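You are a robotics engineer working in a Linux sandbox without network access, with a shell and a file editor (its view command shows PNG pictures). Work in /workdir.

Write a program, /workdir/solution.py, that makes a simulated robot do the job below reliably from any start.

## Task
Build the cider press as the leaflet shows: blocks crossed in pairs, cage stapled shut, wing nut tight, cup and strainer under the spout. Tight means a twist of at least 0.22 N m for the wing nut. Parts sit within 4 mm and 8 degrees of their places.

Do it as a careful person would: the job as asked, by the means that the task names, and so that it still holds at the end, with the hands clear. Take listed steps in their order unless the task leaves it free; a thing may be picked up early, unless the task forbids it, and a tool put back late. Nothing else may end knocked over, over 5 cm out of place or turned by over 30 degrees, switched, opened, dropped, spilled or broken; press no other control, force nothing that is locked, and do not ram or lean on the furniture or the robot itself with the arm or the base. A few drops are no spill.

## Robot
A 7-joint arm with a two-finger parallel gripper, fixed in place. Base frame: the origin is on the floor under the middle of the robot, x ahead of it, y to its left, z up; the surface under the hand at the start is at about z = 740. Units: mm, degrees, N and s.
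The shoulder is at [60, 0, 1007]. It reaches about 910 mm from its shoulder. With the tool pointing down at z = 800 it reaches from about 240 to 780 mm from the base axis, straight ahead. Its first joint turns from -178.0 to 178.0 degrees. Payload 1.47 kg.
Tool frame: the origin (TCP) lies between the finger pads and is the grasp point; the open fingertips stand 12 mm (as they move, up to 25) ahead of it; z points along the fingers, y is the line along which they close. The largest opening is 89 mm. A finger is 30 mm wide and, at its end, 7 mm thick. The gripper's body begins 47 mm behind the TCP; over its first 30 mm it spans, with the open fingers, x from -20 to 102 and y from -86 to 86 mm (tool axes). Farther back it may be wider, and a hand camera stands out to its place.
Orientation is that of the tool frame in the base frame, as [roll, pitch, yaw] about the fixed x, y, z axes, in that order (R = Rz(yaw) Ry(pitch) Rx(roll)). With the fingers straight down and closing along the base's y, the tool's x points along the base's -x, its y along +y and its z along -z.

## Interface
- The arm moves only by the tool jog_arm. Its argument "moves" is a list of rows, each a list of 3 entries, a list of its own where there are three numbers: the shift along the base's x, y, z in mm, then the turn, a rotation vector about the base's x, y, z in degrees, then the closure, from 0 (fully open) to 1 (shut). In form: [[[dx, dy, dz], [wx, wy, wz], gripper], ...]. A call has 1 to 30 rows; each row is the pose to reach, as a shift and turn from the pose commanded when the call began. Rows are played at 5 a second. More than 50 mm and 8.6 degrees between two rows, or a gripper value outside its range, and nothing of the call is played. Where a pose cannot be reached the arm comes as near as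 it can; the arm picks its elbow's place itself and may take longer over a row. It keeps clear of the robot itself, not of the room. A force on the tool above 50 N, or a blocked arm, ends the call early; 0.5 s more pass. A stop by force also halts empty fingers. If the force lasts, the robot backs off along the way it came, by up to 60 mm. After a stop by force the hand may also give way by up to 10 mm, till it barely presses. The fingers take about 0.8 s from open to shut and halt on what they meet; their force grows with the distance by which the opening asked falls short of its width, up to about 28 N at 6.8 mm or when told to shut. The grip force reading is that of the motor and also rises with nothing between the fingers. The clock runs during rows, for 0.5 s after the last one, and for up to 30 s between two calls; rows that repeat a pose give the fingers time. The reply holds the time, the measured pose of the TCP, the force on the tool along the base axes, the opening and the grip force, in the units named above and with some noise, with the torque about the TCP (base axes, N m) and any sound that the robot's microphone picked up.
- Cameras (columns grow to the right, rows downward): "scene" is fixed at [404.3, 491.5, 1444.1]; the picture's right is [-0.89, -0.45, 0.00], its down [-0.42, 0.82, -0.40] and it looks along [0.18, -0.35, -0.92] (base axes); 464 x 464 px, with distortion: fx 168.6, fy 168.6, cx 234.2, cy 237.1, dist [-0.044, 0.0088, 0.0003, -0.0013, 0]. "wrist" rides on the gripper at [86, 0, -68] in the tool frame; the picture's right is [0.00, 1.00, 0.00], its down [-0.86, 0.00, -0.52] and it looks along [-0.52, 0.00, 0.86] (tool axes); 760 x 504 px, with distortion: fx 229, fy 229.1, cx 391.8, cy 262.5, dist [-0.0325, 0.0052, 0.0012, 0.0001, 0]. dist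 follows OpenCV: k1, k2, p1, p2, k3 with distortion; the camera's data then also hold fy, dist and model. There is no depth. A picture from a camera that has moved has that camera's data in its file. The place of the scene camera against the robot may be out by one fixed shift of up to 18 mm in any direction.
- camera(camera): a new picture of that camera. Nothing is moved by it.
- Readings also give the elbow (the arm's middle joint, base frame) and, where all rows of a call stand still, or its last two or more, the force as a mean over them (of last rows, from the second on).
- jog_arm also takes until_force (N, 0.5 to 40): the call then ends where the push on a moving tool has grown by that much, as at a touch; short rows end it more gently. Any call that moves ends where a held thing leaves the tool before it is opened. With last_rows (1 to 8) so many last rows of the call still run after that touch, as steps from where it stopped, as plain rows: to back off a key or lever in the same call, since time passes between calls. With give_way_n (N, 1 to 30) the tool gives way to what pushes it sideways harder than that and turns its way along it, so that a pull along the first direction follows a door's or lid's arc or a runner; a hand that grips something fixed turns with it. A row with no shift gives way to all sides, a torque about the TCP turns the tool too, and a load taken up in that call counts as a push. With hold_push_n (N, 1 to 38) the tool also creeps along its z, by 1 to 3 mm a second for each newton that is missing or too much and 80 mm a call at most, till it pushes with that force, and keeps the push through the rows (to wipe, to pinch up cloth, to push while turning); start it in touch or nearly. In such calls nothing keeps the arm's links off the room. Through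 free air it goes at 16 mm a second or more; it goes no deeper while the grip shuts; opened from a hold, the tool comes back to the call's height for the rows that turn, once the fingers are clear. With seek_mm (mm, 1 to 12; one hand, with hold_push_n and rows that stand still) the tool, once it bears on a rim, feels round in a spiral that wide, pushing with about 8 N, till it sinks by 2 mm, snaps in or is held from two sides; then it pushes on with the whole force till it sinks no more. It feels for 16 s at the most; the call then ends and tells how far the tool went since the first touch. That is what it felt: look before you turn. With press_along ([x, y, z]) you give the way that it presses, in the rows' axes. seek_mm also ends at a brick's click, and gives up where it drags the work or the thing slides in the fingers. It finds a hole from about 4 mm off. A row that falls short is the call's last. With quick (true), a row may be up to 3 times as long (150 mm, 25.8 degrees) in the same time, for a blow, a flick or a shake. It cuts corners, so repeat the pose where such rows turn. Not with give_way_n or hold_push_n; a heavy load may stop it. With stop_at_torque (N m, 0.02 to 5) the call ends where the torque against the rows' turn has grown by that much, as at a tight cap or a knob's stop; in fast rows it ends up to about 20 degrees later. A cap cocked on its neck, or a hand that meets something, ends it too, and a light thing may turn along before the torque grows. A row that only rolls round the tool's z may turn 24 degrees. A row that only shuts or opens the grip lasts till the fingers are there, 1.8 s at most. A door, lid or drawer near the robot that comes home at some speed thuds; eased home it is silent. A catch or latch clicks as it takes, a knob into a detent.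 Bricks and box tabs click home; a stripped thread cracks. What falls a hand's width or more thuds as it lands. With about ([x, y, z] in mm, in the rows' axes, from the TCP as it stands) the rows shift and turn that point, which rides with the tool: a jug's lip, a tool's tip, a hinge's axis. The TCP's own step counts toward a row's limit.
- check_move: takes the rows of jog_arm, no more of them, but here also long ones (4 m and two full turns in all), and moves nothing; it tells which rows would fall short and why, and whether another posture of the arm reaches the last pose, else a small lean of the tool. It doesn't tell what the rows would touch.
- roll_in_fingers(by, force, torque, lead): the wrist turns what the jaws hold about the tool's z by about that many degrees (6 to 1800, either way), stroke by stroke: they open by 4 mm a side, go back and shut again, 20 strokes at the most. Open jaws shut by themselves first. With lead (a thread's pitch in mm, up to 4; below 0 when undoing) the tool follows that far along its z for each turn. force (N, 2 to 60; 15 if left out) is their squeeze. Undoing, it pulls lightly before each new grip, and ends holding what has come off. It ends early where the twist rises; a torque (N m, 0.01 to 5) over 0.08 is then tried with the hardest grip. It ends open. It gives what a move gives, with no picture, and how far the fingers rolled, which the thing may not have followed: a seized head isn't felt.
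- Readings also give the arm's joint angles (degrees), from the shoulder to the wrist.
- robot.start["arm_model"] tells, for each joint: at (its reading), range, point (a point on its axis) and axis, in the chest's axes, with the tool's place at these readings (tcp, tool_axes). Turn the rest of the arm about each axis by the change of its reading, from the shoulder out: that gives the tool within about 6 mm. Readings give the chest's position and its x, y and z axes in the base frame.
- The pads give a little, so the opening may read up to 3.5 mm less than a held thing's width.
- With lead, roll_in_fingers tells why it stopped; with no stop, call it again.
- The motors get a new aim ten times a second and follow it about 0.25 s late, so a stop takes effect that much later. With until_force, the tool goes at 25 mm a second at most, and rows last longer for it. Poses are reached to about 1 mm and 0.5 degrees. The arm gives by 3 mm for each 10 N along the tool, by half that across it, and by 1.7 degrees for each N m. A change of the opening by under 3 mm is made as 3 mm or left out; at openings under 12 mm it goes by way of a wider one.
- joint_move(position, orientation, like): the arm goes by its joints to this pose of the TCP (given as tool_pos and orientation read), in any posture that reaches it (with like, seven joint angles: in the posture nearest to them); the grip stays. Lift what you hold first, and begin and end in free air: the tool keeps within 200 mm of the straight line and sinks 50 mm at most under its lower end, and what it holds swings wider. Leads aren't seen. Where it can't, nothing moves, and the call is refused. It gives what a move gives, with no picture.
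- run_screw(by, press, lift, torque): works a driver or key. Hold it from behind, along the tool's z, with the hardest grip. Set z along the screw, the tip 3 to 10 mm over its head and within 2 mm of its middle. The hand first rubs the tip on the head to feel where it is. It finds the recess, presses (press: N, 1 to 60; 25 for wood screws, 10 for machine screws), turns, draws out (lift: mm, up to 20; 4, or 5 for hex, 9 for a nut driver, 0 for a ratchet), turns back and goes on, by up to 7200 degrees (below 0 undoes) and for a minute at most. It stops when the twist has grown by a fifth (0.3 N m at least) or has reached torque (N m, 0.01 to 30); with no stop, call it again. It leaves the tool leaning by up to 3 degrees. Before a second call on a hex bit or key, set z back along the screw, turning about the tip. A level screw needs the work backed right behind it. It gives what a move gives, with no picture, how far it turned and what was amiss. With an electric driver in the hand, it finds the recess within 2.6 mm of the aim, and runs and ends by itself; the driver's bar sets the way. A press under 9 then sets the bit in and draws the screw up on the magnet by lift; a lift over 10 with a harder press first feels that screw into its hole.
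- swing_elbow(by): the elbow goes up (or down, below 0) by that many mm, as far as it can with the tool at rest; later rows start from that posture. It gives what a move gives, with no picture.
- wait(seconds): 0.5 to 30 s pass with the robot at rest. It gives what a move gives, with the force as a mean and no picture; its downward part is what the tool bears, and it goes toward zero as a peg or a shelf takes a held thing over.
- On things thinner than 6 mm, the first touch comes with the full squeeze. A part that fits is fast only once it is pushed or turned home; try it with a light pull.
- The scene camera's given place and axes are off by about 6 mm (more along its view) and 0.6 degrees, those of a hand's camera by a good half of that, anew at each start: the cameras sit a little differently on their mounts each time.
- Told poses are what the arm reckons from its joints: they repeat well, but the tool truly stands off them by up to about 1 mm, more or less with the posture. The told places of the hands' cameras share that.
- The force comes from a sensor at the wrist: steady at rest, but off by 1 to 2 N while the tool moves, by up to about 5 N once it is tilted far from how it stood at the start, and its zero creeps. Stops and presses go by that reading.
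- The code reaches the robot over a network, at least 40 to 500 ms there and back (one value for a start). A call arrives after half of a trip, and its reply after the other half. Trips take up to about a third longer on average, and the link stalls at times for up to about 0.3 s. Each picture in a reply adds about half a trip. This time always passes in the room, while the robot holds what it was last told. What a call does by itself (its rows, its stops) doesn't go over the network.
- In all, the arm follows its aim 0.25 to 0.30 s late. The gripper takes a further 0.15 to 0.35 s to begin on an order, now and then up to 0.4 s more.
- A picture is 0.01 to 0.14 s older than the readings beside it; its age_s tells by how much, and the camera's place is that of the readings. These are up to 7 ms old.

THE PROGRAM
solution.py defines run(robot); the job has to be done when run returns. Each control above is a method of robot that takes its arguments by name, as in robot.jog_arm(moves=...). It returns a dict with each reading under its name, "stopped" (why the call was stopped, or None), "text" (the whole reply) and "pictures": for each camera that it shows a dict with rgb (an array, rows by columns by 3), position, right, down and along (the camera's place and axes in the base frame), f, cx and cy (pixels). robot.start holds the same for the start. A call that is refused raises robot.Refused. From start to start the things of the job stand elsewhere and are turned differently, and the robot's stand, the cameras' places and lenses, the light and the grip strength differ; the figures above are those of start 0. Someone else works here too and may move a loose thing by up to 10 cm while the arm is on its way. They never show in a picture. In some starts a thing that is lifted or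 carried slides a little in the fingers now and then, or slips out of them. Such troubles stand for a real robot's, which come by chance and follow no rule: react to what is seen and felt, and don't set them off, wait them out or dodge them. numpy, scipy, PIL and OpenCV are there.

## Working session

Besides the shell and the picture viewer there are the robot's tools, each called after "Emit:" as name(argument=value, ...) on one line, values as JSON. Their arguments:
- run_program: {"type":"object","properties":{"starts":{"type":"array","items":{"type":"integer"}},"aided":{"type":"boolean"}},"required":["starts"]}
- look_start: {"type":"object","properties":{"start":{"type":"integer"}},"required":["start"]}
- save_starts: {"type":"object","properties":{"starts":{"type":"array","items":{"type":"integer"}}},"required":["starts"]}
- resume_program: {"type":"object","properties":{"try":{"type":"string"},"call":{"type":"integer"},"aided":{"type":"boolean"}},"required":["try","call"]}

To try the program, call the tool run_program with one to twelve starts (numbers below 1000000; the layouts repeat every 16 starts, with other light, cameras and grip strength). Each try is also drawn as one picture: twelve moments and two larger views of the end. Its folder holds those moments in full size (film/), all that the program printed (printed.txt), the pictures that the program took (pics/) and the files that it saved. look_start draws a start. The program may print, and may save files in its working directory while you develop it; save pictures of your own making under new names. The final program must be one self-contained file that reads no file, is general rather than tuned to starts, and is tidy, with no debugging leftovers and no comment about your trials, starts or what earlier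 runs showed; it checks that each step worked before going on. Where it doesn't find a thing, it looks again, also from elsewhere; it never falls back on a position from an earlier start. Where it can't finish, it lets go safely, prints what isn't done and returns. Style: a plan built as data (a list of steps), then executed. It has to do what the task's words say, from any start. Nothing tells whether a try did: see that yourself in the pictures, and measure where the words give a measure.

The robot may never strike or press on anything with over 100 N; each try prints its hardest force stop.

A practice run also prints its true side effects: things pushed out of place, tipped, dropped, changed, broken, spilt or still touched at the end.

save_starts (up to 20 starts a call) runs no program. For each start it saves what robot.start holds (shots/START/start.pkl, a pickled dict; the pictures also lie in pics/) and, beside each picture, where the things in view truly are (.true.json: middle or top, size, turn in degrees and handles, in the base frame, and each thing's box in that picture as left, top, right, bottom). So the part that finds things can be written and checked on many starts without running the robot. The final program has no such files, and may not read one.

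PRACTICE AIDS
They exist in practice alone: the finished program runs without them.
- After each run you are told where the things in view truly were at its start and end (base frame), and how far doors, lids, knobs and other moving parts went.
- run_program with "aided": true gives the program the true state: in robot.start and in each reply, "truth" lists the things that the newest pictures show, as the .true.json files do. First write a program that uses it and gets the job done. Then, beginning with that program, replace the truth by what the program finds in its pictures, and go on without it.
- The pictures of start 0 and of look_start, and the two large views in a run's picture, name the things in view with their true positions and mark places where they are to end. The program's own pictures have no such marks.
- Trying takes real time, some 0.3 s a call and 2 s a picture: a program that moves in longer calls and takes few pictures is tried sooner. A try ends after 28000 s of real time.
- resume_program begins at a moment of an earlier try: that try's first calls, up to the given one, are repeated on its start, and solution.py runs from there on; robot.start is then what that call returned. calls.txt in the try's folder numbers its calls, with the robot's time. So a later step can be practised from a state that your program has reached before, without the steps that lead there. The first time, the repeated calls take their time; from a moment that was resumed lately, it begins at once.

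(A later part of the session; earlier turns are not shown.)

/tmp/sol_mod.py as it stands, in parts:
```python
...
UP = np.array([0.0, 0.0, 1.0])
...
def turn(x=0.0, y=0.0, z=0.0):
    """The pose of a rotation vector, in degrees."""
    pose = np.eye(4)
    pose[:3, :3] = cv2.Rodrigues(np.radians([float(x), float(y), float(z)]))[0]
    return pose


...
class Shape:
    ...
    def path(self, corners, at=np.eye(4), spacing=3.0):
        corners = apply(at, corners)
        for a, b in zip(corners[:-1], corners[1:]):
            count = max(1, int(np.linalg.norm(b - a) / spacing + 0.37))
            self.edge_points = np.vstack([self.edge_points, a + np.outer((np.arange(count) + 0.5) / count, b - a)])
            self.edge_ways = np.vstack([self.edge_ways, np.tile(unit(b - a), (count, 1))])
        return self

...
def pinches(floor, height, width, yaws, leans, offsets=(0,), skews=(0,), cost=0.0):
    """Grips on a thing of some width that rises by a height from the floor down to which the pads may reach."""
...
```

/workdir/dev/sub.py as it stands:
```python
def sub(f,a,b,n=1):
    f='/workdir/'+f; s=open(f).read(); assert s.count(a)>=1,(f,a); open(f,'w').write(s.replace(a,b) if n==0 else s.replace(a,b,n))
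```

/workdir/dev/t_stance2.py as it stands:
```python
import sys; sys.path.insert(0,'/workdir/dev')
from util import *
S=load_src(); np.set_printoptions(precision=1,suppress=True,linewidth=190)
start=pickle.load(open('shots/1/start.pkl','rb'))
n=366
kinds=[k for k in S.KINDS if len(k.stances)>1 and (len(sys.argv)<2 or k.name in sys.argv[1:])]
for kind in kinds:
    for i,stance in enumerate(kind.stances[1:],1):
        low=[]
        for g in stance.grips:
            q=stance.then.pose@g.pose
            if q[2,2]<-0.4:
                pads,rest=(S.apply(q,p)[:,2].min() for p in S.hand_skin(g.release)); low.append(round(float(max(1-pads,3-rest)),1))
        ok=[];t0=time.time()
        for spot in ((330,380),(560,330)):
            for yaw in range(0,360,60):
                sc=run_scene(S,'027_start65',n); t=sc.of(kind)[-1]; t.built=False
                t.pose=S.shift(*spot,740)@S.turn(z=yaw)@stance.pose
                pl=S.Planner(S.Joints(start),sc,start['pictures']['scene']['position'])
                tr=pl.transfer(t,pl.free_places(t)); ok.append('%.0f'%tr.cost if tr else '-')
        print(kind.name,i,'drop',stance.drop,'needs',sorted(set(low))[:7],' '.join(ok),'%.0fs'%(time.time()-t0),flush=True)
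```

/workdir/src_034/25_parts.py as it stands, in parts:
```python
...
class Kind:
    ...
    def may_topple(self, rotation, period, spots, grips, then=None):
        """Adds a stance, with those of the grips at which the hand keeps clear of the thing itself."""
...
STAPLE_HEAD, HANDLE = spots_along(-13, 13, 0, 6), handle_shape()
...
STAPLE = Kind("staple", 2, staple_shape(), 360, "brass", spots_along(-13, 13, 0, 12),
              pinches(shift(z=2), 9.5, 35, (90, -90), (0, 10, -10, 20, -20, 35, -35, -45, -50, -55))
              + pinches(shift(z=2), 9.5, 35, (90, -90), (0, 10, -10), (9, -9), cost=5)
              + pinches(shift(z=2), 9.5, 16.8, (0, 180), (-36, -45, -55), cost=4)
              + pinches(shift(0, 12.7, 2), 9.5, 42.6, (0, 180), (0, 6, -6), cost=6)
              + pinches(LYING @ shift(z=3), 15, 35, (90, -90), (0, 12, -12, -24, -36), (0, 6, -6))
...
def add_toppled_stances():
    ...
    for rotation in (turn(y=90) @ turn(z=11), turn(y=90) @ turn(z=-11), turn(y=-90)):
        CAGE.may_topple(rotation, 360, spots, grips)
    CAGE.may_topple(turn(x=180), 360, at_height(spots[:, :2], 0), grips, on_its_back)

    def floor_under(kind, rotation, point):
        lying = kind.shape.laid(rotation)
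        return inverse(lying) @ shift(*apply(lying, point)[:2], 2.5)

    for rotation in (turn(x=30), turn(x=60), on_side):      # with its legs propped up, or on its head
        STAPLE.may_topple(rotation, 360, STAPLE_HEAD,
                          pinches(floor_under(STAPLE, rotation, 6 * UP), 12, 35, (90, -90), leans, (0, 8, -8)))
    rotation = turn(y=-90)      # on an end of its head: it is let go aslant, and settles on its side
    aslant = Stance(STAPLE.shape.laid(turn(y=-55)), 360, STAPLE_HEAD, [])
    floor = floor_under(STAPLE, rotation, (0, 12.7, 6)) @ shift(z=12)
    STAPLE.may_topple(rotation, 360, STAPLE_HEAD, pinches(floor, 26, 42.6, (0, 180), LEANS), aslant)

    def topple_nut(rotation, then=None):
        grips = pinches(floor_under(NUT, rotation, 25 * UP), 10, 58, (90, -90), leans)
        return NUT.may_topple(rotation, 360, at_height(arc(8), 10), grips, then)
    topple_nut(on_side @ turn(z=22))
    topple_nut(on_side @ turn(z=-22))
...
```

```bash
cd /workdir && python3 - <<'E'
import sys; sys.path.insert(0,'dev')
from sub import sub
sub('src/25_parts.py','''    for rotation in (turn(x=30), turn(x=60), on_side):      # with its legs propped up, or on its head
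        STAPLE.may_topple(rotation, 360, STAPLE_HEAD,
                          pinches(floor_under(STAPLE, rotation, 6 * UP), 12, 35, (90, -90), leans, (0, 8, -8)))
    rotation = turn(y=-90)      # on an end of its head: it is let go aslant, and settles on its side
''','''    def topple_staple(rotation, then=None):
        grips = pinches(floor_under(STAPLE, rotation, 6 * UP), 12, 35, (90, -90), leans, (0, 8, -8))
        return STAPLE.may_topple(rotation, 360, STAPLE_HEAD, grips, then)
    propped = topple_staple(turn(x=30))     # with its legs propped up
    topple_staple(turn(x=60))
    topple_staple(on_side, propped)         # on its head, or on an end of it: let go aslant, it settles on its side
    rotation = turn(y=-90)
''')
E
python3 dev/t_stance2.py staple; cat runs/0{19,21,22,27,29,30,34}_start*/printed.txt | grep -E "slipped" | sed -E 's/ [0-9]:/:/' | sort | uniq -c; cat runs/0{19,21,22,27,29,30}_start*/log.txt | grep -E " found " | sed -E 's/.*found ([a-z -]+) \[.*(stance [0-9]).*/\1 \2/' | sort | uniq -c
```

```text
staple 1 drop 2.0 needs [-6.1, -4.5, -4.0, -3.7, -2.9, -2.1, -0.5] 1 1 1 1 1 1 0 1 1 1 0 0 10s
staple 2 drop 2.0 needs [-3.9, -2.6, -1.2, 1.3, 2.7, 3.0, 4.4] 6 1 1 1 2 0 2 3 0 0 2 5 12s
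staple 3 drop 2.0 needs [-6.7, -5.3, -4.0, -1.5, -0.1, 0.2, 1.6] 2 1 1 1 1 2 1 1 1 1 1 2 25s
staple 4 drop 2.0 needs [-16.5, -16.3, -13.0, -9.0, -8.9, -6.9, -5.2] 0 0 0 0 0 0 0 0 0 0 0 0 8s
     29 block: it slipped out of the fingers
      2 cage half: it slipped out of the fingers
      1 cup: it slipped out of the fingers
      1 drain disc: it slipped out of the fingers
      9 half-moon board: it slipped out of the fingers
     37 staple: it slipped out of the fingers
      3 wing nut: it slipped out of the fingers
      1 [100] REFUSED joint_move it found no way there; nothing moved
      1 [1021] REFUSED joint_move it found no way there; nothing moved
      1 [1022] REFUSED joint_move it found no way there; nothing moved
      1 [1023] REFUSED joint_move it found no way there; nothing moved
      1 [1026] REFUSED joint_move it found no way there; nothing moved
      1 [1028] REFUSED joint_move it found no way there; nothing moved
      1 [1029] REFUSED joint_move it found no way there; nothing moved
      1 [102] REFUSED joint_move it found no way there; nothing moved
      1 [1030] REFUSED joint_move it found no way there; nothing moved
      1 [1031] REFUSED joint_move it found no way there; nothing moved
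      1 [1033] REFUSED joint_move it found no way there; nothing moved
      1 [1034] REFUSED joint_move it found no way there; nothing moved
      1 [1036] REFUSED joint_move it found no way there; nothing moved
      1 [1037] REFUSED joint_move it found no way there; nothing moved
      1 [1038] REFUSED joint_move it found no way there; nothing moved
      1 [1039] REFUSED joint_move it found no way there; nothing moved
      1 [103] REFUSED joint_move it found no way there; nothing moved
      1 [1041] REFUSED joint_move it found no way there; nothing moved
      1 [1042] REFUSED joint_move it found no way there; nothing moved
      1 [1044] REFUSED joint_move it found no way there; nothing moved
      1 [1045] REFUSED joint_move it found no way there; nothing moved
      1 [1046] REFUSED joint_move it found no way there; nothing moved
      1 [1047] REFUSED joint_move it found no way there; nothing moved
      1 [1049] REFUSED joint_move it found no way there; nothing moved
      1 [104] REFUSED joint_move it found no way there; nothing moved
      1 [1050] REFUSED joint_move it found no way there; nothing moved
      1 [1056] REFUSED joint_move it found no way there; nothing moved
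      1 [1058] REFUSED joint_move it found no way there; nothing moved
      1 [1059] REFUSED joint_move it found no way there; nothing moved
      1 [105] REFUSED joint_move it found no way there; nothing moved
      1 [1060] REFUSED joint_move it found no way there; nothing moved
      1 [1061] REFUSED joint_move it found no way there; nothing moved
      1 [1063] REFUSED joint_move it found no way there; nothing moved
      1 [1064] REFUSED joint_move it found no way there; nothing moved
      1 [1068] REFUSED joint_move it found no way there; nothing moved
      1 [1070] REFUSED joint_move it found no way there; nothing moved
      1 [1071] REFUSED joint_move it found no way there; nothing moved
      1 [1072] REFUSED joint_move it found no way there; nothing moved
      1 [1073] REFUSED joint_move it found no way there; nothing moved
      1 [1075] REFUSED joint_move it found no way there; nothing moved
      1 [1076] REFUSED joint_move it found no way there; nothing moved
      1 [1078] REFUSED joint_move it found no way there; nothing moved
      1 [1079] REFUSED joint_move it found no way there; nothing moved
      1 [107] REFUSED joint_move it found no way there; nothing moved
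      1 [1080] REFUSED joint_move it found no way there; nothing moved
      1 [1081] REFUSED joint_move it found no way there; nothing moved
      1 [1083] REFUSED joint_move it found no way there; nothing moved
      1 [1084] REFUSED joint_move it found no way there; nothing moved
      1 [1086] REFUSED joint_move it found no way there; nothing moved
      1 [1087] REFUSED joint_move it found no way there; nothing moved
      1 [1088] REFUSED joint_move it found no way there; nothing moved
      1 [1089] REFUSED joint_move it found no way there; nothing moved
      1 [1091] REFUSED joint_move it found no way there; nothing moved
      1 [1092] REFUSED joint_move it found no way there; nothing moved
      1 [1094] REFUSED joint_move it found no way there; nothing moved
      1 [1104] REFUSED joint_move it found no way there; nothing moved
      1 [1106] REFUSED joint_move it found no way there; nothing moved
      1 [1107] REFUSED joint_move it found no way there; nothing moved
      1 [1108] REFUSED joint_move it found no way there; nothing moved
      1 [1109] REFUSED joint_move it found no way there; nothing moved
      1 [1111] REFUSED joint_move it found no way there; nothing moved
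      1 [1112] REFUSED joint_move it found no way there; nothing moved
      1 [1114] REFUSED joint_move it found no way there; nothing moved
      1 [1115] REFUSED joint_move it found no way there; nothing moved
      1 [1116] REFUSED joint_move it found no way there; nothing moved
      1 [1117] REFUSED joint_move it found no way there; nothing moved
      1 [1119] REFUSED joint_move it found no way there; nothing moved
      1 [1120] REFUSED joint_move it found no way there; nothing moved
      1 [1122] REFUSED joint_move it found no way there; nothing moved
      1 [1123] REFUSED joint_move it found no way there; nothing moved
      1 [1124] REFUSED joint_move it found no way there; nothing moved
      1 [1125] REFUSED joint_move it found no way there; nothing moved
      1 [1127] REFUSED joint_move it found no way there; nothing moved
      1 [1128] REFUSED joint_move it found no way there; nothing moved
      1 [1130] REFUSED joint_move it found no way there; nothing moved
      1 [1131] REFUSED joint_move it found no way there; nothing moved
      1 [1132] REFUSED joint_move it found no way there; nothing moved
      1 [1133] REFUSED joint_move it found no way there; nothing moved
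      1 [1135] REFUSED joint_move it found no way there; nothing moved
      1 [1142] REFUSED joint_move it found no way there; nothing moved
      1 [1144] REFUSED joint_move it found no way there; nothing moved
      1 [1145] REFUSED joint_move it found no way there; nothing moved
      1 [1146] REFUSED joint_move it found no way there; nothing moved
      1 [114] REFUSED joint_move it found no way there; nothing moved
      1 [1150] REFUSED joint_move it found no way there; nothing moved
      1 [1152] REFUSED joint_move it found no way there; nothing moved
      1 [1153] REFUSED joint_move it found no way there; nothing moved
      1 [1154] REFUSED joint_move it found no way there; nothing moved
      1 [1155] REFUSED joint_move it found no way there; nothing moved
      1 [1157] REFUSED joint_move it found no way there; nothing moved
      1 [1158] REFUSED joint_move it found no way there; nothing moved
      1 [1160] REFUSED joint_move it found no way there; nothing moved
      1 [1161] REFUSED joint_move it found no way there; nothing moved
      1 [1162] REFUSED joint_move it found no way there; nothing moved
      1 [1163] REFUSED joint_move it found no way there; nothing moved
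      1 [1165] REFUSED joint_move it found no way there; nothing moved
      1 [1166] REFUSED joint_move it found no way there; nothing moved
      1 [1168] REFUSED joint_move it found no way there; nothing moved
      1 [1169] REFUSED joint_move it found no way there; nothing moved
      1 [116] REFUSED joint_move it found no way there; nothing moved
      1 [1170] REFUSED joint_move it found no way there; nothing moved
      1 [1171] REFUSED joint_move it found no way there; nothing moved
      1 [1173] REFUSED joint_move it found no way there; nothing moved
      1 [1174] REFUSED joint_move it found no way there; nothing moved
      1 [1176] REFUSED joint_move it found no way there; nothing moved
      1 [1177] REFUSED joint_move it found no way there; nothing moved
      1 [1178] REFUSED joint_move it found no way there; nothing moved
      1 [1179] REFUSED joint_move it found no way there; nothing moved
      1 [117] REFUSED joint_move it found no way there; nothing moved
      1 [1181] REFUSED joint_move it found no way there; nothing moved
      1 [1182] REFUSED joint_move it found no way there; nothing moved
      1 [1184] REFUSED joint_move it found no way there; nothing moved
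      1 [1185] REFUSED joint_move it found no way there; nothing moved
      1 [1186] REFUSED joint_move it found no way there; nothing moved
      1 [1187] REFUSED joint_move it found no way there; nothing moved
      1 [1189] REFUSED joint_move it found no way there; nothing moved
      1 [118] REFUSED joint_move it found no way there; nothing moved
      1 [1190] REFUSED joint_move it found no way there; nothing moved
      1 [1192] REFUSED joint_move it found no way there; nothing moved
      1 [1193] REFUSED joint_move it found no way there; nothing moved
      1 [1194] REFUSED joint_move it found no way there; nothing moved
      1 [1195] REFUSED joint_move it found no way there; nothing moved
      1 [1197] REFUSED joint_move it found no way there; nothing moved
      1 [1198] REFUSED joint_move it found no way there; nothing moved
      1 [119] REFUSED joint_move it found no way there; nothing moved
      4 [11] REFUSED joint_move it found no way there; nothing moved
      1 [1204] REFUSED joint_move it found no way there; nothing moved
      1 [1206] REFUSED joint_move it found no way there; nothing moved
      1 [1207] REFUSED joint_move it found no way there; nothing moved
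      1 [1208] REFUSED joint_move it found no way there; nothing moved
      1 [1209] REFUSED joint_move it found no way there; nothing moved
      1 [1211] REFUSED joint_move it found no way there; nothing moved
      1 [1212] REFUSED joint_move it found no way there; nothing moved
      1 [1214] REFUSED joint_move it found no way there; nothing moved
      1 [1215] REFUSED joint_move it found no way there; nothing moved
      1 [1216] REFUSED joint_move it found no way there; nothing moved
      1 [1217] REFUSED joint_move it found no way there; nothing moved
      1 [1219] REFUSED joint_move it found no way there; nothing moved
      1 [121] REFUSED joint_move it found no way there; nothing moved
      1 [1220] REFUSED joint_move it found no way there; nothing moved
      1 [1222] REFUSED joint_move it found no way there; nothing moved
      1 [1223] REFUSED joint_move it found no way there; nothing moved
      1 [1224] REFUSED joint_move it found no way there; nothing moved
      1 [1225] REFUSED joint_move it found no way there; nothing moved
      1 [1227] REFUSED joint_move it found no way there; nothing moved
      1 [1228] REFUSED joint_move it found no way there; nothing moved
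      1 [1230] REFUSED joint_move it found no way there; nothing moved
      1 [1231] REFUSED joint_move it found no way there; nothing moved
      1 [1232] REFUSED joint_move it found no way there; nothing moved
      1 [1233] REFUSED joint_move it found no way there; nothing moved
      1 [1235] REFUSED joint_move it found no way there; nothing moved
      1 [1242] REFUSED joint_move it found no way there; nothing moved
      1 [1244] REFUSED joint_move it found no way there; nothing moved
      1 [1245] REFUSED joint_move it found no way there; nothing moved
      1 [1246] REFUSED joint_move it found no way there; nothing moved
      1 [1247] REFUSED joint_move it found no way there; nothing moved
      1 [1249] REFUSED joint_move it found no way there; nothing moved
      1 [124] REFUSED joint_move it found no way there; nothing moved
      1 [1252] REFUSED joint_move it found no way there; nothing moved
      1 [1254] REFUSED joint_move it found no way there; nothing moved
      1 [1255] REFUSED joint_move it found no way there; nothing moved
      1 [1256] REFUSED joint_move it found no way there; nothing moved
      1 [1257] REFUSED joint_move it found no way there; nothing moved
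      1 [1259] REFUSED joint_move it found no way there; nothing moved
      1 [1260] REFUSED joint_move it found no way there; nothing moved
      1 [1262] REFUSED joint_move it found no way there; nothing moved
      1 [1263] REFUSED joint_move it found no way there; nothing moved
      1 [1264] REFUSED joint_move it found no way there; nothing moved
      1 [1265] REFUSED joint_move it found no way there; nothing moved
      1 [1267] REFUSED joint_move it found no way there; nothing moved
      1 [1268] REFUSED joint_move it found no way there; nothing moved
      1 [126] REFUSED joint_move it found no way there; nothing moved
      1 [1270] REFUSED joint_move it found no way there; nothing moved
      1 [1271] REFUSED joint_move it found no way there; nothing moved
      1 [1272] REFUSED joint_move it found no way there; nothing moved
      1 [1273] REFUSED joint_move it found no way there; nothing moved
      1 [1275] REFUSED joint_move it found no way there; nothing moved
      1 [1276] REFUSED joint_move it found no way there; nothing moved
      1 [127] REFUSED joint_move it found no way there; nothing moved
      1 [1286] REFUSED joint_move it found no way there; nothing moved
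      1 [1288] REFUSED joint_move it found no way there; nothing moved
      1 [1289] REFUSED joint_move it found no way there; nothing moved
      1 [128] REFUSED joint_move it found no way there; nothing moved
      1 [1290] REFUSED joint_move it found no way there; nothing moved
      1 [1291] REFUSED joint_move it found no way there; nothing moved
      1 [1293] REFUSED joint_move it found no way there; nothing moved
      1 [1294] REFUSED joint_move it found no way there; nothing moved
      1 [1296] REFUSED joint_move it found no way there; nothing moved
      1 [1297] REFUSED joint_move it found no way there; nothing moved
      1 [1298] REFUSED joint_move it found no way there; nothing moved
      1 [1299] REFUSED joint_move it found no way there; nothing moved
      1 [129] REFUSED joint_move it found no way there; nothing moved
      1 [1301] REFUSED joint_move it found no way there; nothing moved
      1 [1302] REFUSED joint_move it found no way there; nothing moved
      1 [1304] REFUSED joint_move it found no way there; nothing moved
      1 [1305] REFUSED joint_move it found no way there; nothing moved
      1 [1306] REFUSED joint_move it found no way there; nothing moved
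      1 [1307] REFUSED joint_move it found no way there; nothing moved
      1 [1309] REFUSED joint_move it found no way there; nothing moved
      1 [131] REFUSED joint_move it found no way there; nothing moved
      1 [1320] REFUSED joint_move it found no way there; nothing moved
      1 [1322] REFUSED joint_move it found no way there; nothing moved
< truncated lines 214-1023 >
...int_move it found no way there; nothing moved
      1 [675] REFUSED joint_move it found no way there; nothing moved
      1 [677] REFUSED joint_move it found no way there; nothing moved
      1 [678] REFUSED joint_move it found no way there; nothing moved
      1 [679] REFUSED joint_move it found no way there; nothing moved
      1 [680] REFUSED joint_move it found no way there; nothing moved
      1 [682] REFUSED joint_move it found no way there; nothing moved
      1 [693] REFUSED joint_move it found no way there; nothing moved
      1 [695] REFUSED joint_move it found no way there; nothing moved
      1 [696] REFUSED joint_move it found no way there; nothing moved
      1 [697] REFUSED joint_move it found no way there; nothing moved
      1 [698] REFUSED joint_move it found no way there; nothing moved
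      1 [700] REFUSED joint_move it found no way there; nothing moved
      1 [701] REFUSED joint_move it found no way there; nothing moved
      1 [703] REFUSED joint_move it found no way there; nothing moved
      1 [704] REFUSED joint_move it found no way there; nothing moved
      1 [705] REFUSED joint_move it found no way there; nothing moved
      1 [706] REFUSED joint_move it found no way there; nothing moved
      1 [708] REFUSED joint_move it found no way there; nothing moved
      1 [709] REFUSED joint_move it found no way there; nothing moved
      1 [711] REFUSED joint_move it found no way there; nothing moved
      1 [712] REFUSED joint_move it found no way there; nothing moved
      1 [713] REFUSED joint_move it found no way there; nothing moved
      1 [714] REFUSED joint_move it found no way there; nothing moved
      1 [716] REFUSED joint_move it found no way there; nothing moved
      1 [717] REFUSED joint_move it found no way there; nothing moved
      1 [719] REFUSED joint_move it found no way there; nothing moved
      1 [720] REFUSED joint_move it found no way there; nothing moved
      1 [721] REFUSED joint_move it found no way there; nothing moved
      1 [722] REFUSED joint_move it found no way there; nothing moved
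      1 [724] REFUSED joint_move it found no way there; nothing moved
      1 [731] REFUSED joint_move it found no way there; nothing moved
      1 [733] REFUSED joint_move it found no way there; nothing moved
      1 [734] REFUSED joint_move it found no way there; nothing moved
      1 [735] REFUSED joint_move it found no way there; nothing moved
      1 [736] REFUSED joint_move it found no way there; nothing moved
      1 [738] REFUSED joint_move it found no way there; nothing moved
      1 [739] REFUSED joint_move it found no way there; nothing moved
      1 [743] REFUSED joint_move it found no way there; nothing moved
      1 [745] REFUSED joint_move it found no way there; nothing moved
      1 [746] REFUSED joint_move it found no way there; nothing moved
      1 [747] REFUSED joint_move it found no way there; nothing moved
      1 [748] REFUSED joint_move it found no way there; nothing moved
      1 [750] REFUSED joint_move it found no way there; nothing moved
      1 [751] REFUSED joint_move it found no way there; nothing moved
      1 [753] REFUSED joint_move it found no way there; nothing moved
      1 [754] REFUSED joint_move it found no way there; nothing moved
      1 [755] REFUSED joint_move it found no way there; nothing moved
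      1 [756] REFUSED joint_move it found no way there; nothing moved
      1 [758] REFUSED joint_move it found no way there; nothing moved
      1 [759] REFUSED joint_move it found no way there; nothing moved
      1 [761] REFUSED joint_move it found no way there; nothing moved
      1 [762] REFUSED joint_move it found no way there; nothing moved
      1 [763] REFUSED joint_move it found no way there; nothing moved
      1 [764] REFUSED joint_move it found no way there; nothing moved
      1 [766] REFUSED joint_move it found no way there; nothing moved
      1 [767] REFUSED joint_move it found no way there; nothing moved
      1 [769] REFUSED joint_move it found no way there; nothing moved
      1 [770] REFUSED joint_move it found no way there; nothing moved
      1 [771] REFUSED joint_move it found no way there; nothing moved
      1 [772] REFUSED joint_move it found no way there; nothing moved
      1 [774] REFUSED joint_move it found no way there; nothing moved
      1 [781] REFUSED joint_move it found no way there; nothing moved
      1 [783] REFUSED joint_move it found no way there; nothing moved
      1 [784] REFUSED joint_move it found no way there; nothing moved
      1 [785] REFUSED joint_move it found no way there; nothing moved
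      1 [786] REFUSED joint_move it found no way there; nothing moved
      1 [788] REFUSED joint_move it found no way there; nothing moved
      1 [789] REFUSED joint_move it found no way there; nothing moved
      1 [791] REFUSED joint_move it found no way there; nothing moved
      1 [792] REFUSED joint_move it found no way there; nothing moved
      1 [793] REFUSED joint_move it found no way there; nothing moved
      1 [794] REFUSED joint_move it found no way there; nothing moved
      1 [796] REFUSED joint_move it found no way there; nothing moved
      1 [797] REFUSED joint_move it found no way there; nothing moved
      1 [799] REFUSED joint_move it found no way there; nothing moved
      4 [7] REFUSED joint_move it found no way there; nothing moved
      1 [800] REFUSED joint_move it found no way there; nothing moved
      1 [801] REFUSED joint_move it found no way there; nothing moved
      1 [802] REFUSED joint_move it found no way there; nothing moved
      1 [804] REFUSED joint_move it found no way there; nothing moved
      1 [805] REFUSED joint_move it found no way there; nothing moved
      1 [807] REFUSED joint_move it found no way there; nothing moved
      1 [808] REFUSED joint_move it found no way there; nothing moved
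      1 [809] REFUSED joint_move it found no way there; nothing moved
      1 [810] REFUSED joint_move it found no way there; nothing moved
      1 [812] REFUSED joint_move it found no way there; nothing moved
      1 [819] REFUSED joint_move it found no way there; nothing moved
      1 [823] REFUSED joint_move it found no way there; nothing moved
      1 [825] REFUSED joint_move it found no way there; nothing moved
      1 [826] REFUSED joint_move it found no way there; nothing moved
      1 [827] REFUSED joint_move it found no way there; nothing moved
      1 [828] REFUSED joint_move it found no way there; nothing moved
      1 [830] REFUSED joint_move it found no way there; nothing moved
      1 [831] REFUSED joint_move it found no way there; nothing moved
      1 [833] REFUSED joint_move it found no way there; nothing moved
      1 [834] REFUSED joint_move it found no way there; nothing moved
      1 [835] REFUSED joint_move it found no way there; nothing moved
      1 [836] REFUSED joint_move it found no way there; nothing moved
      1 [838] REFUSED joint_move it found no way there; nothing moved
      1 [839] REFUSED joint_move it found no way there; nothing moved
      1 [83] REFUSED joint_move it found no way there; nothing moved
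      1 [841] REFUSED joint_move it found no way there; nothing moved
      1 [842] REFUSED joint_move it found no way there; nothing moved
      1 [843] REFUSED joint_move it found no way there; nothing moved
      1 [844] REFUSED joint_move it found no way there; nothing moved
      1 [846] REFUSED joint_move it found no way there; nothing moved
      1 [847] REFUSED joint_move it found no way there; nothing moved
      1 [849] REFUSED joint_move it found no way there; nothing moved
      1 [84] REFUSED joint_move it found no way there; nothing moved
      1 [850] REFUSED joint_move it found no way there; nothing moved
      1 [851] REFUSED joint_move it found no way there; nothing moved
      1 [852] REFUSED joint_move it found no way there; nothing moved
      1 [854] REFUSED joint_move it found no way there; nothing moved
      1 [855] REFUSED joint_move it found no way there; nothing moved
      1 [857] REFUSED joint_move it found no way there; nothing moved
      1 [858] REFUSED joint_move it found no way there; nothing moved
      1 [859] REFUSED joint_move it found no way there; nothing moved
      1 [860] REFUSED joint_move it found no way there; nothing moved
      1 [862] REFUSED joint_move it found no way there; nothing moved
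      1 [863] REFUSED joint_move it found no way there; nothing moved
      1 [865] REFUSED joint_move it found no way there; nothing moved
      1 [866] REFUSED joint_move it found no way there; nothing moved
      1 [867] REFUSED joint_move it found no way there; nothing moved
      1 [868] REFUSED joint_move it found no way there; nothing moved
      1 [86] REFUSED joint_move it found no way there; nothing moved
      1 [870] REFUSED joint_move it found no way there; nothing moved
      1 [875] REFUSED joint_move it found no way there; nothing moved
      1 [877] REFUSED joint_move it found no way there; nothing moved
      1 [878] REFUSED joint_move it found no way there; nothing moved
      1 [879] REFUSED joint_move it found no way there; nothing moved
      1 [87] REFUSED joint_move it found no way there; nothing moved
      1 [880] REFUSED joint_move it found no way there; nothing moved
      1 [882] REFUSED joint_move it found no way there; nothing moved
      1 [883] REFUSED joint_move it found no way there; nothing moved
      1 [885] REFUSED joint_move it found no way there; nothing moved
      1 [886] REFUSED joint_move it found no way there; nothing moved
      1 [887] REFUSED joint_move it found no way there; nothing moved
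      1 [888] REFUSED joint_move it found no way there; nothing moved
      1 [88] REFUSED joint_move it found no way there; nothing moved
      1 [890] REFUSED joint_move it found no way there; nothing moved
      1 [891] REFUSED joint_move it found no way there; nothing moved
      1 [893] REFUSED joint_move it found no way there; nothing moved
      1 [894] REFUSED joint_move it found no way there; nothing moved
      1 [895] REFUSED joint_move it found no way there; nothing moved
      1 [896] REFUSED joint_move it found no way there; nothing moved
      1 [898] REFUSED joint_move it found no way there; nothing moved
      1 [899] REFUSED joint_move it found no way there; nothing moved
      1 [89] REFUSED joint_move it found no way there; nothing moved
      1 [901] REFUSED joint_move it found no way there; nothing moved
      1 [902] REFUSED joint_move it found no way there; nothing moved
      1 [903] REFUSED joint_move it found no way there; nothing moved
      1 [904] REFUSED joint_move it found no way there; nothing moved
      1 [906] REFUSED joint_move it found no way there; nothing moved
      1 [913] REFUSED joint_move it found no way there; nothing moved
      1 [915] REFUSED joint_move it found no way there; nothing moved
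      1 [916] REFUSED joint_move it found no way there; nothing moved
      1 [917] REFUSED joint_move it found no way there; nothing moved
      1 [918] REFUSED joint_move it found no way there; nothing moved
      1 [91] REFUSED joint_move it found no way there; nothing moved
      1 [920] REFUSED joint_move it found no way there; nothing moved
      1 [923] REFUSED joint_move it found no way there; nothing moved
      1 [925] REFUSED joint_move it found no way there; nothing moved
      1 [926] REFUSED joint_move it found no way there; nothing moved
      1 [927] REFUSED joint_move it found no way there; nothing moved
      1 [928] REFUSED joint_move it found no way there; nothing moved
      1 [92] REFUSED joint_move it found no way there; nothing moved
      1 [930] REFUSED joint_move it found no way there; nothing moved
      1 [931] REFUSED joint_move it found no way there; nothing moved
      1 [933] REFUSED joint_move it found no way there; nothing moved
      1 [934] REFUSED joint_move it found no way there; nothing moved
      1 [935] REFUSED joint_move it found no way there; nothing moved
      1 [936] REFUSED joint_move it found no way there; nothing moved
      1 [938] REFUSED joint_move it found no way there; nothing moved
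      1 [939] REFUSED joint_move it found no way there; nothing moved
      1 [941] REFUSED joint_move it found no way there; nothing moved
      1 [942] REFUSED joint_move it found no way there; nothing moved
      1 [943] REFUSED joint_move it found no way there; nothing moved
      1 [944] REFUSED joint_move it found no way there; nothing moved
      1 [946] REFUSED joint_move it found no way there; nothing moved
      1 [94] REFUSED joint_move it found no way there; nothing moved
      1 [955] REFUSED joint_move it found no way there; nothing moved
      1 [957] REFUSED joint_move it found no way there; nothing moved
      1 [958] REFUSED joint_move it found no way there; nothing moved
      1 [959] REFUSED joint_move it found no way there; nothing moved
      1 [95] REFUSED joint_move it found no way there; nothing moved
      1 [960] REFUSED joint_move it found no way there; nothing moved
      1 [962] REFUSED joint_move it found no way there; nothing moved
      1 [963] REFUSED joint_move it found no way there; nothing moved
      1 [965] REFUSED joint_move it found no way there; nothing moved
      1 [966] REFUSED joint_move it found no way there; nothing moved
      1 [967] REFUSED joint_move it found no way there; nothing moved
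      1 [968] REFUSED joint_move it found no way there; nothing moved
      1 [96] REFUSED joint_move it found no way there; nothing moved
      1 [970] REFUSED joint_move it found no way there; nothing moved
      1 [971] REFUSED joint_move it found no way there; nothing moved
      1 [973] REFUSED joint_move it found no way there; nothing moved
      1 [974] REFUSED joint_move it found no way there; nothing moved
      1 [975] REFUSED joint_move it found no way there; nothing moved
      1 [976] REFUSED joint_move it found no way there; nothing moved
      1 [978] REFUSED joint_move it found no way there; nothing moved
      1 [97] REFUSED joint_move it found no way there; nothing moved
      1 [989] REFUSED joint_move it found no way there; nothing moved
      1 [990] REFUSED joint_move it found no way there; nothing moved
      1 [991] REFUSED joint_move it found no way there; nothing moved
      1 [992] REFUSED joint_move it found no way there; nothing moved
      1 [993] REFUSED joint_move it found no way there; nothing moved
      1 [994] REFUSED joint_move it found no way there; nothing moved
      1 [99] REFUSED joint_move it found no way there; nothing moved
      4 [9] REFUSED joint_move it found no way there; nothing moved
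     26 block stance 0
      3 block stance 1
     37 block stance 2
      2 cage half stance 0
      1 cage half stance 2
      1 cage half stance 3
      1 drain disc stance 0
      8 half-moon board stance 0
    122 staple stance 0
      1 staple stance 1
      7 staple stance 2
      1 staple stance 3
```

```bash
cd /workdir; ls; wc -l src/*.py solution.py; diff -r src src_034; cmp solution.py solution_034.bak && echo same
```

```text
__pycache__
dev
pics
runs
shots
solution.py
solution_034.bak
src
src_009
src_014
src_016
src_018
src_019
src_021
src_022
src_027
src_029
src_030
src_034
start0
view
     8 src/00_head.py
   222 src/10_geometry.py
    89 src/20_hand.py
   303 src/25_parts.py
   360 src/30_vision.py
   135 src/35_scene.py
   215 src/40_arm.py
   399 src/50_plan.py
    40 src/55_steps.py
   523 src/60_build.py
  2291 solution.py
  4585 total
diff -r src/25_parts.py src_034/25_parts.py
243,249c243,246
<     def topple_staple(rotation, then=None):
<         grips = pinches(floor_under(STAPLE, rotation, 6 * UP), 12, 35, (90, -90), leans, (0, 8, -8))
<         return STAPLE.may_topple(rotation, 360, STAPLE_HEAD, grips, then)
<     propped = topple_staple(turn(x=30))     # with its legs propped up
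<     topple_staple(turn(x=60))
<     topple_staple(on_side, propped)         # on its head, or on an end of it: let go aslant, it settles on its side
<     rotation = turn(y=-90)
---
>     for rotation in (turn(x=30), turn(x=60), on_side):      # with its legs propped up, or on its head
>         STAPLE.may_topple(rotation, 360, STAPLE_HEAD,
>                           pinches(floor_under(STAPLE, rotation, 6 * UP), 12, 35, (90, -90), leans, (0, 8, -8)))
>     rotation = turn(y=-90)      # on an end of its head: it is let go aslant, and settles on its side
same
```

```bash
cd /workdir; ls dev; cat dev/build.sh; cat dev/mkresume.py; ls -d */ | head -50
```

```text
ba.py
base.py
build.sh
cal0.npy
cam.py
cases014.pkl
crop.py
crops.py
dims.py
exp_drop.py
exp_hop.py
exp_q.py
exp_refuse.py
exp_resume.py
exp_shove.py
exp_unwind.py
exp_unwind2.py
grips.py
held014.pkl
held_cache.py
kin.py
leaf.py
log.py
mkresume.py
mont.py
par.sh
pics.py
pmodels.py
rel.py
staple_cases.py
staple_rel.pkl
sub.py
t_12.py
t_12b.py
t_22.py
t_32.py
t_33.py
t_47.py
t_52.py
t_53.py
t_56.py
t_58.py
t_63.py
t_75.py
t_81.py
t_81b.py
t_90.py
t_90b.py
t_97.py
t_97b.py
t_97c.py
t_a.py
t_b.py
t_ba.py
t_cal.py
t_cup.py
t_drag.py
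t_end.py
t_fall.py
t_fall27.py
t_held.py
t_k.py
t_leaf.py
t_leaf2.py
t_leaf3.py
t_mc.py
t_mc2.py
t_mc3.py
t_nut.py
t_onend.py
t_plan.py
t_press.py
t_pressfit.py
t_rel.py
t_rel2.py
t_rel3.py
t_scene.py
t_sing.py
t_stance.py
t_stance2.py
t_staplefalls.py
t_staplefalls2.py
t_sup.py
t_survey.py
t_survey2.py
t_wall.py
util.py
v_drops.py
v_nut.py
x_survey.py
#!/bin/bash
# usage: dev/build.sh [extra files appended]
cd /workdir; cat src/[0-9]*.py "$@" > solution.py; python3 -m py_compile solution.py && wc -l solution.py
# usage: mkresume.py run kfile 'first step' ['last step'] -> dev/exp_resume.py
import sys, pickle, base64
d=pickle.load(open(f'/workdir/runs/{sys.argv[1]}/{sys.argv[2]}','rb')); st=d.get('state',d)
plain=dict(things=[(n,p.tolist(),bool(s),bool(b)) for n,p,s,b in st['things']],**{k:st[k].tolist() for k in ('mount','told','frame','offset')})
plain['haunts']=[(n,[(p.tolist(),[list(map(float,o)) for o in w]) for p,w in h]) for n,h in d.get('haunts',[])]
open('/workdir/dev/exp_resume.py','w').write('''
_ST = %r
def _run(robot):
    st = dict(robot.start); st['pictures'] = {c: robot.camera(camera=c)['pictures'][c] for c in ('wrist', 'scene')}
    robot.start = st
    b = Builder(robot); _B[0] = b
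    K = {k.name: k for k in KINDS + [WALL]}
    b.scene.frame = np.array(_ST['frame'])
    b.scene.things += [Thing(K[n], np.array(p), s, bu, fallen=not s, falls=int(not s)) for n, p, s, bu in _ST['things']]
    b.press = b.scene.of(PRESS)[0]
    for n, h in _ST['haunts']:
        for t in b.scene.of(K[n]):
            if t.fallen: t.haunts = tuple((np.array(p), tuple(np.array(o) for o in w)) for p, w in h)
    b.arm.mount, b.arm.told_mount, b.arm.offset = (np.array(_ST[k]) for k in ('mount', 'told', 'offset'))
    b.arm.closure = 1.0 if b.arm.gap < 2 else (89.6 - b.arm.gap) / 90
    b.arm.rebase()
    b.arm.line(moved(b.arm.pose, max(SAFE_HEIGHT + 40 - b.arm.pose[2, 3], 1) * UP))
    names = [s.name for s in PLAN]
    left = list(dropwhile(b.do, PLAN[names.index(%r):names.index(%r) + 1]))
    b.retire()
    print('left', [s.name for s in left])
''' % (plain, sys.argv[3], sys.argv[-1]))
__pycache__/
dev/
pics/
runs/
shots/
src/
src_009/
src_014/
src_016/
src_018/
src_019/
src_021/
src_022/
src_027/
src_029/
src_030/
src_034/
start0/
view/
```

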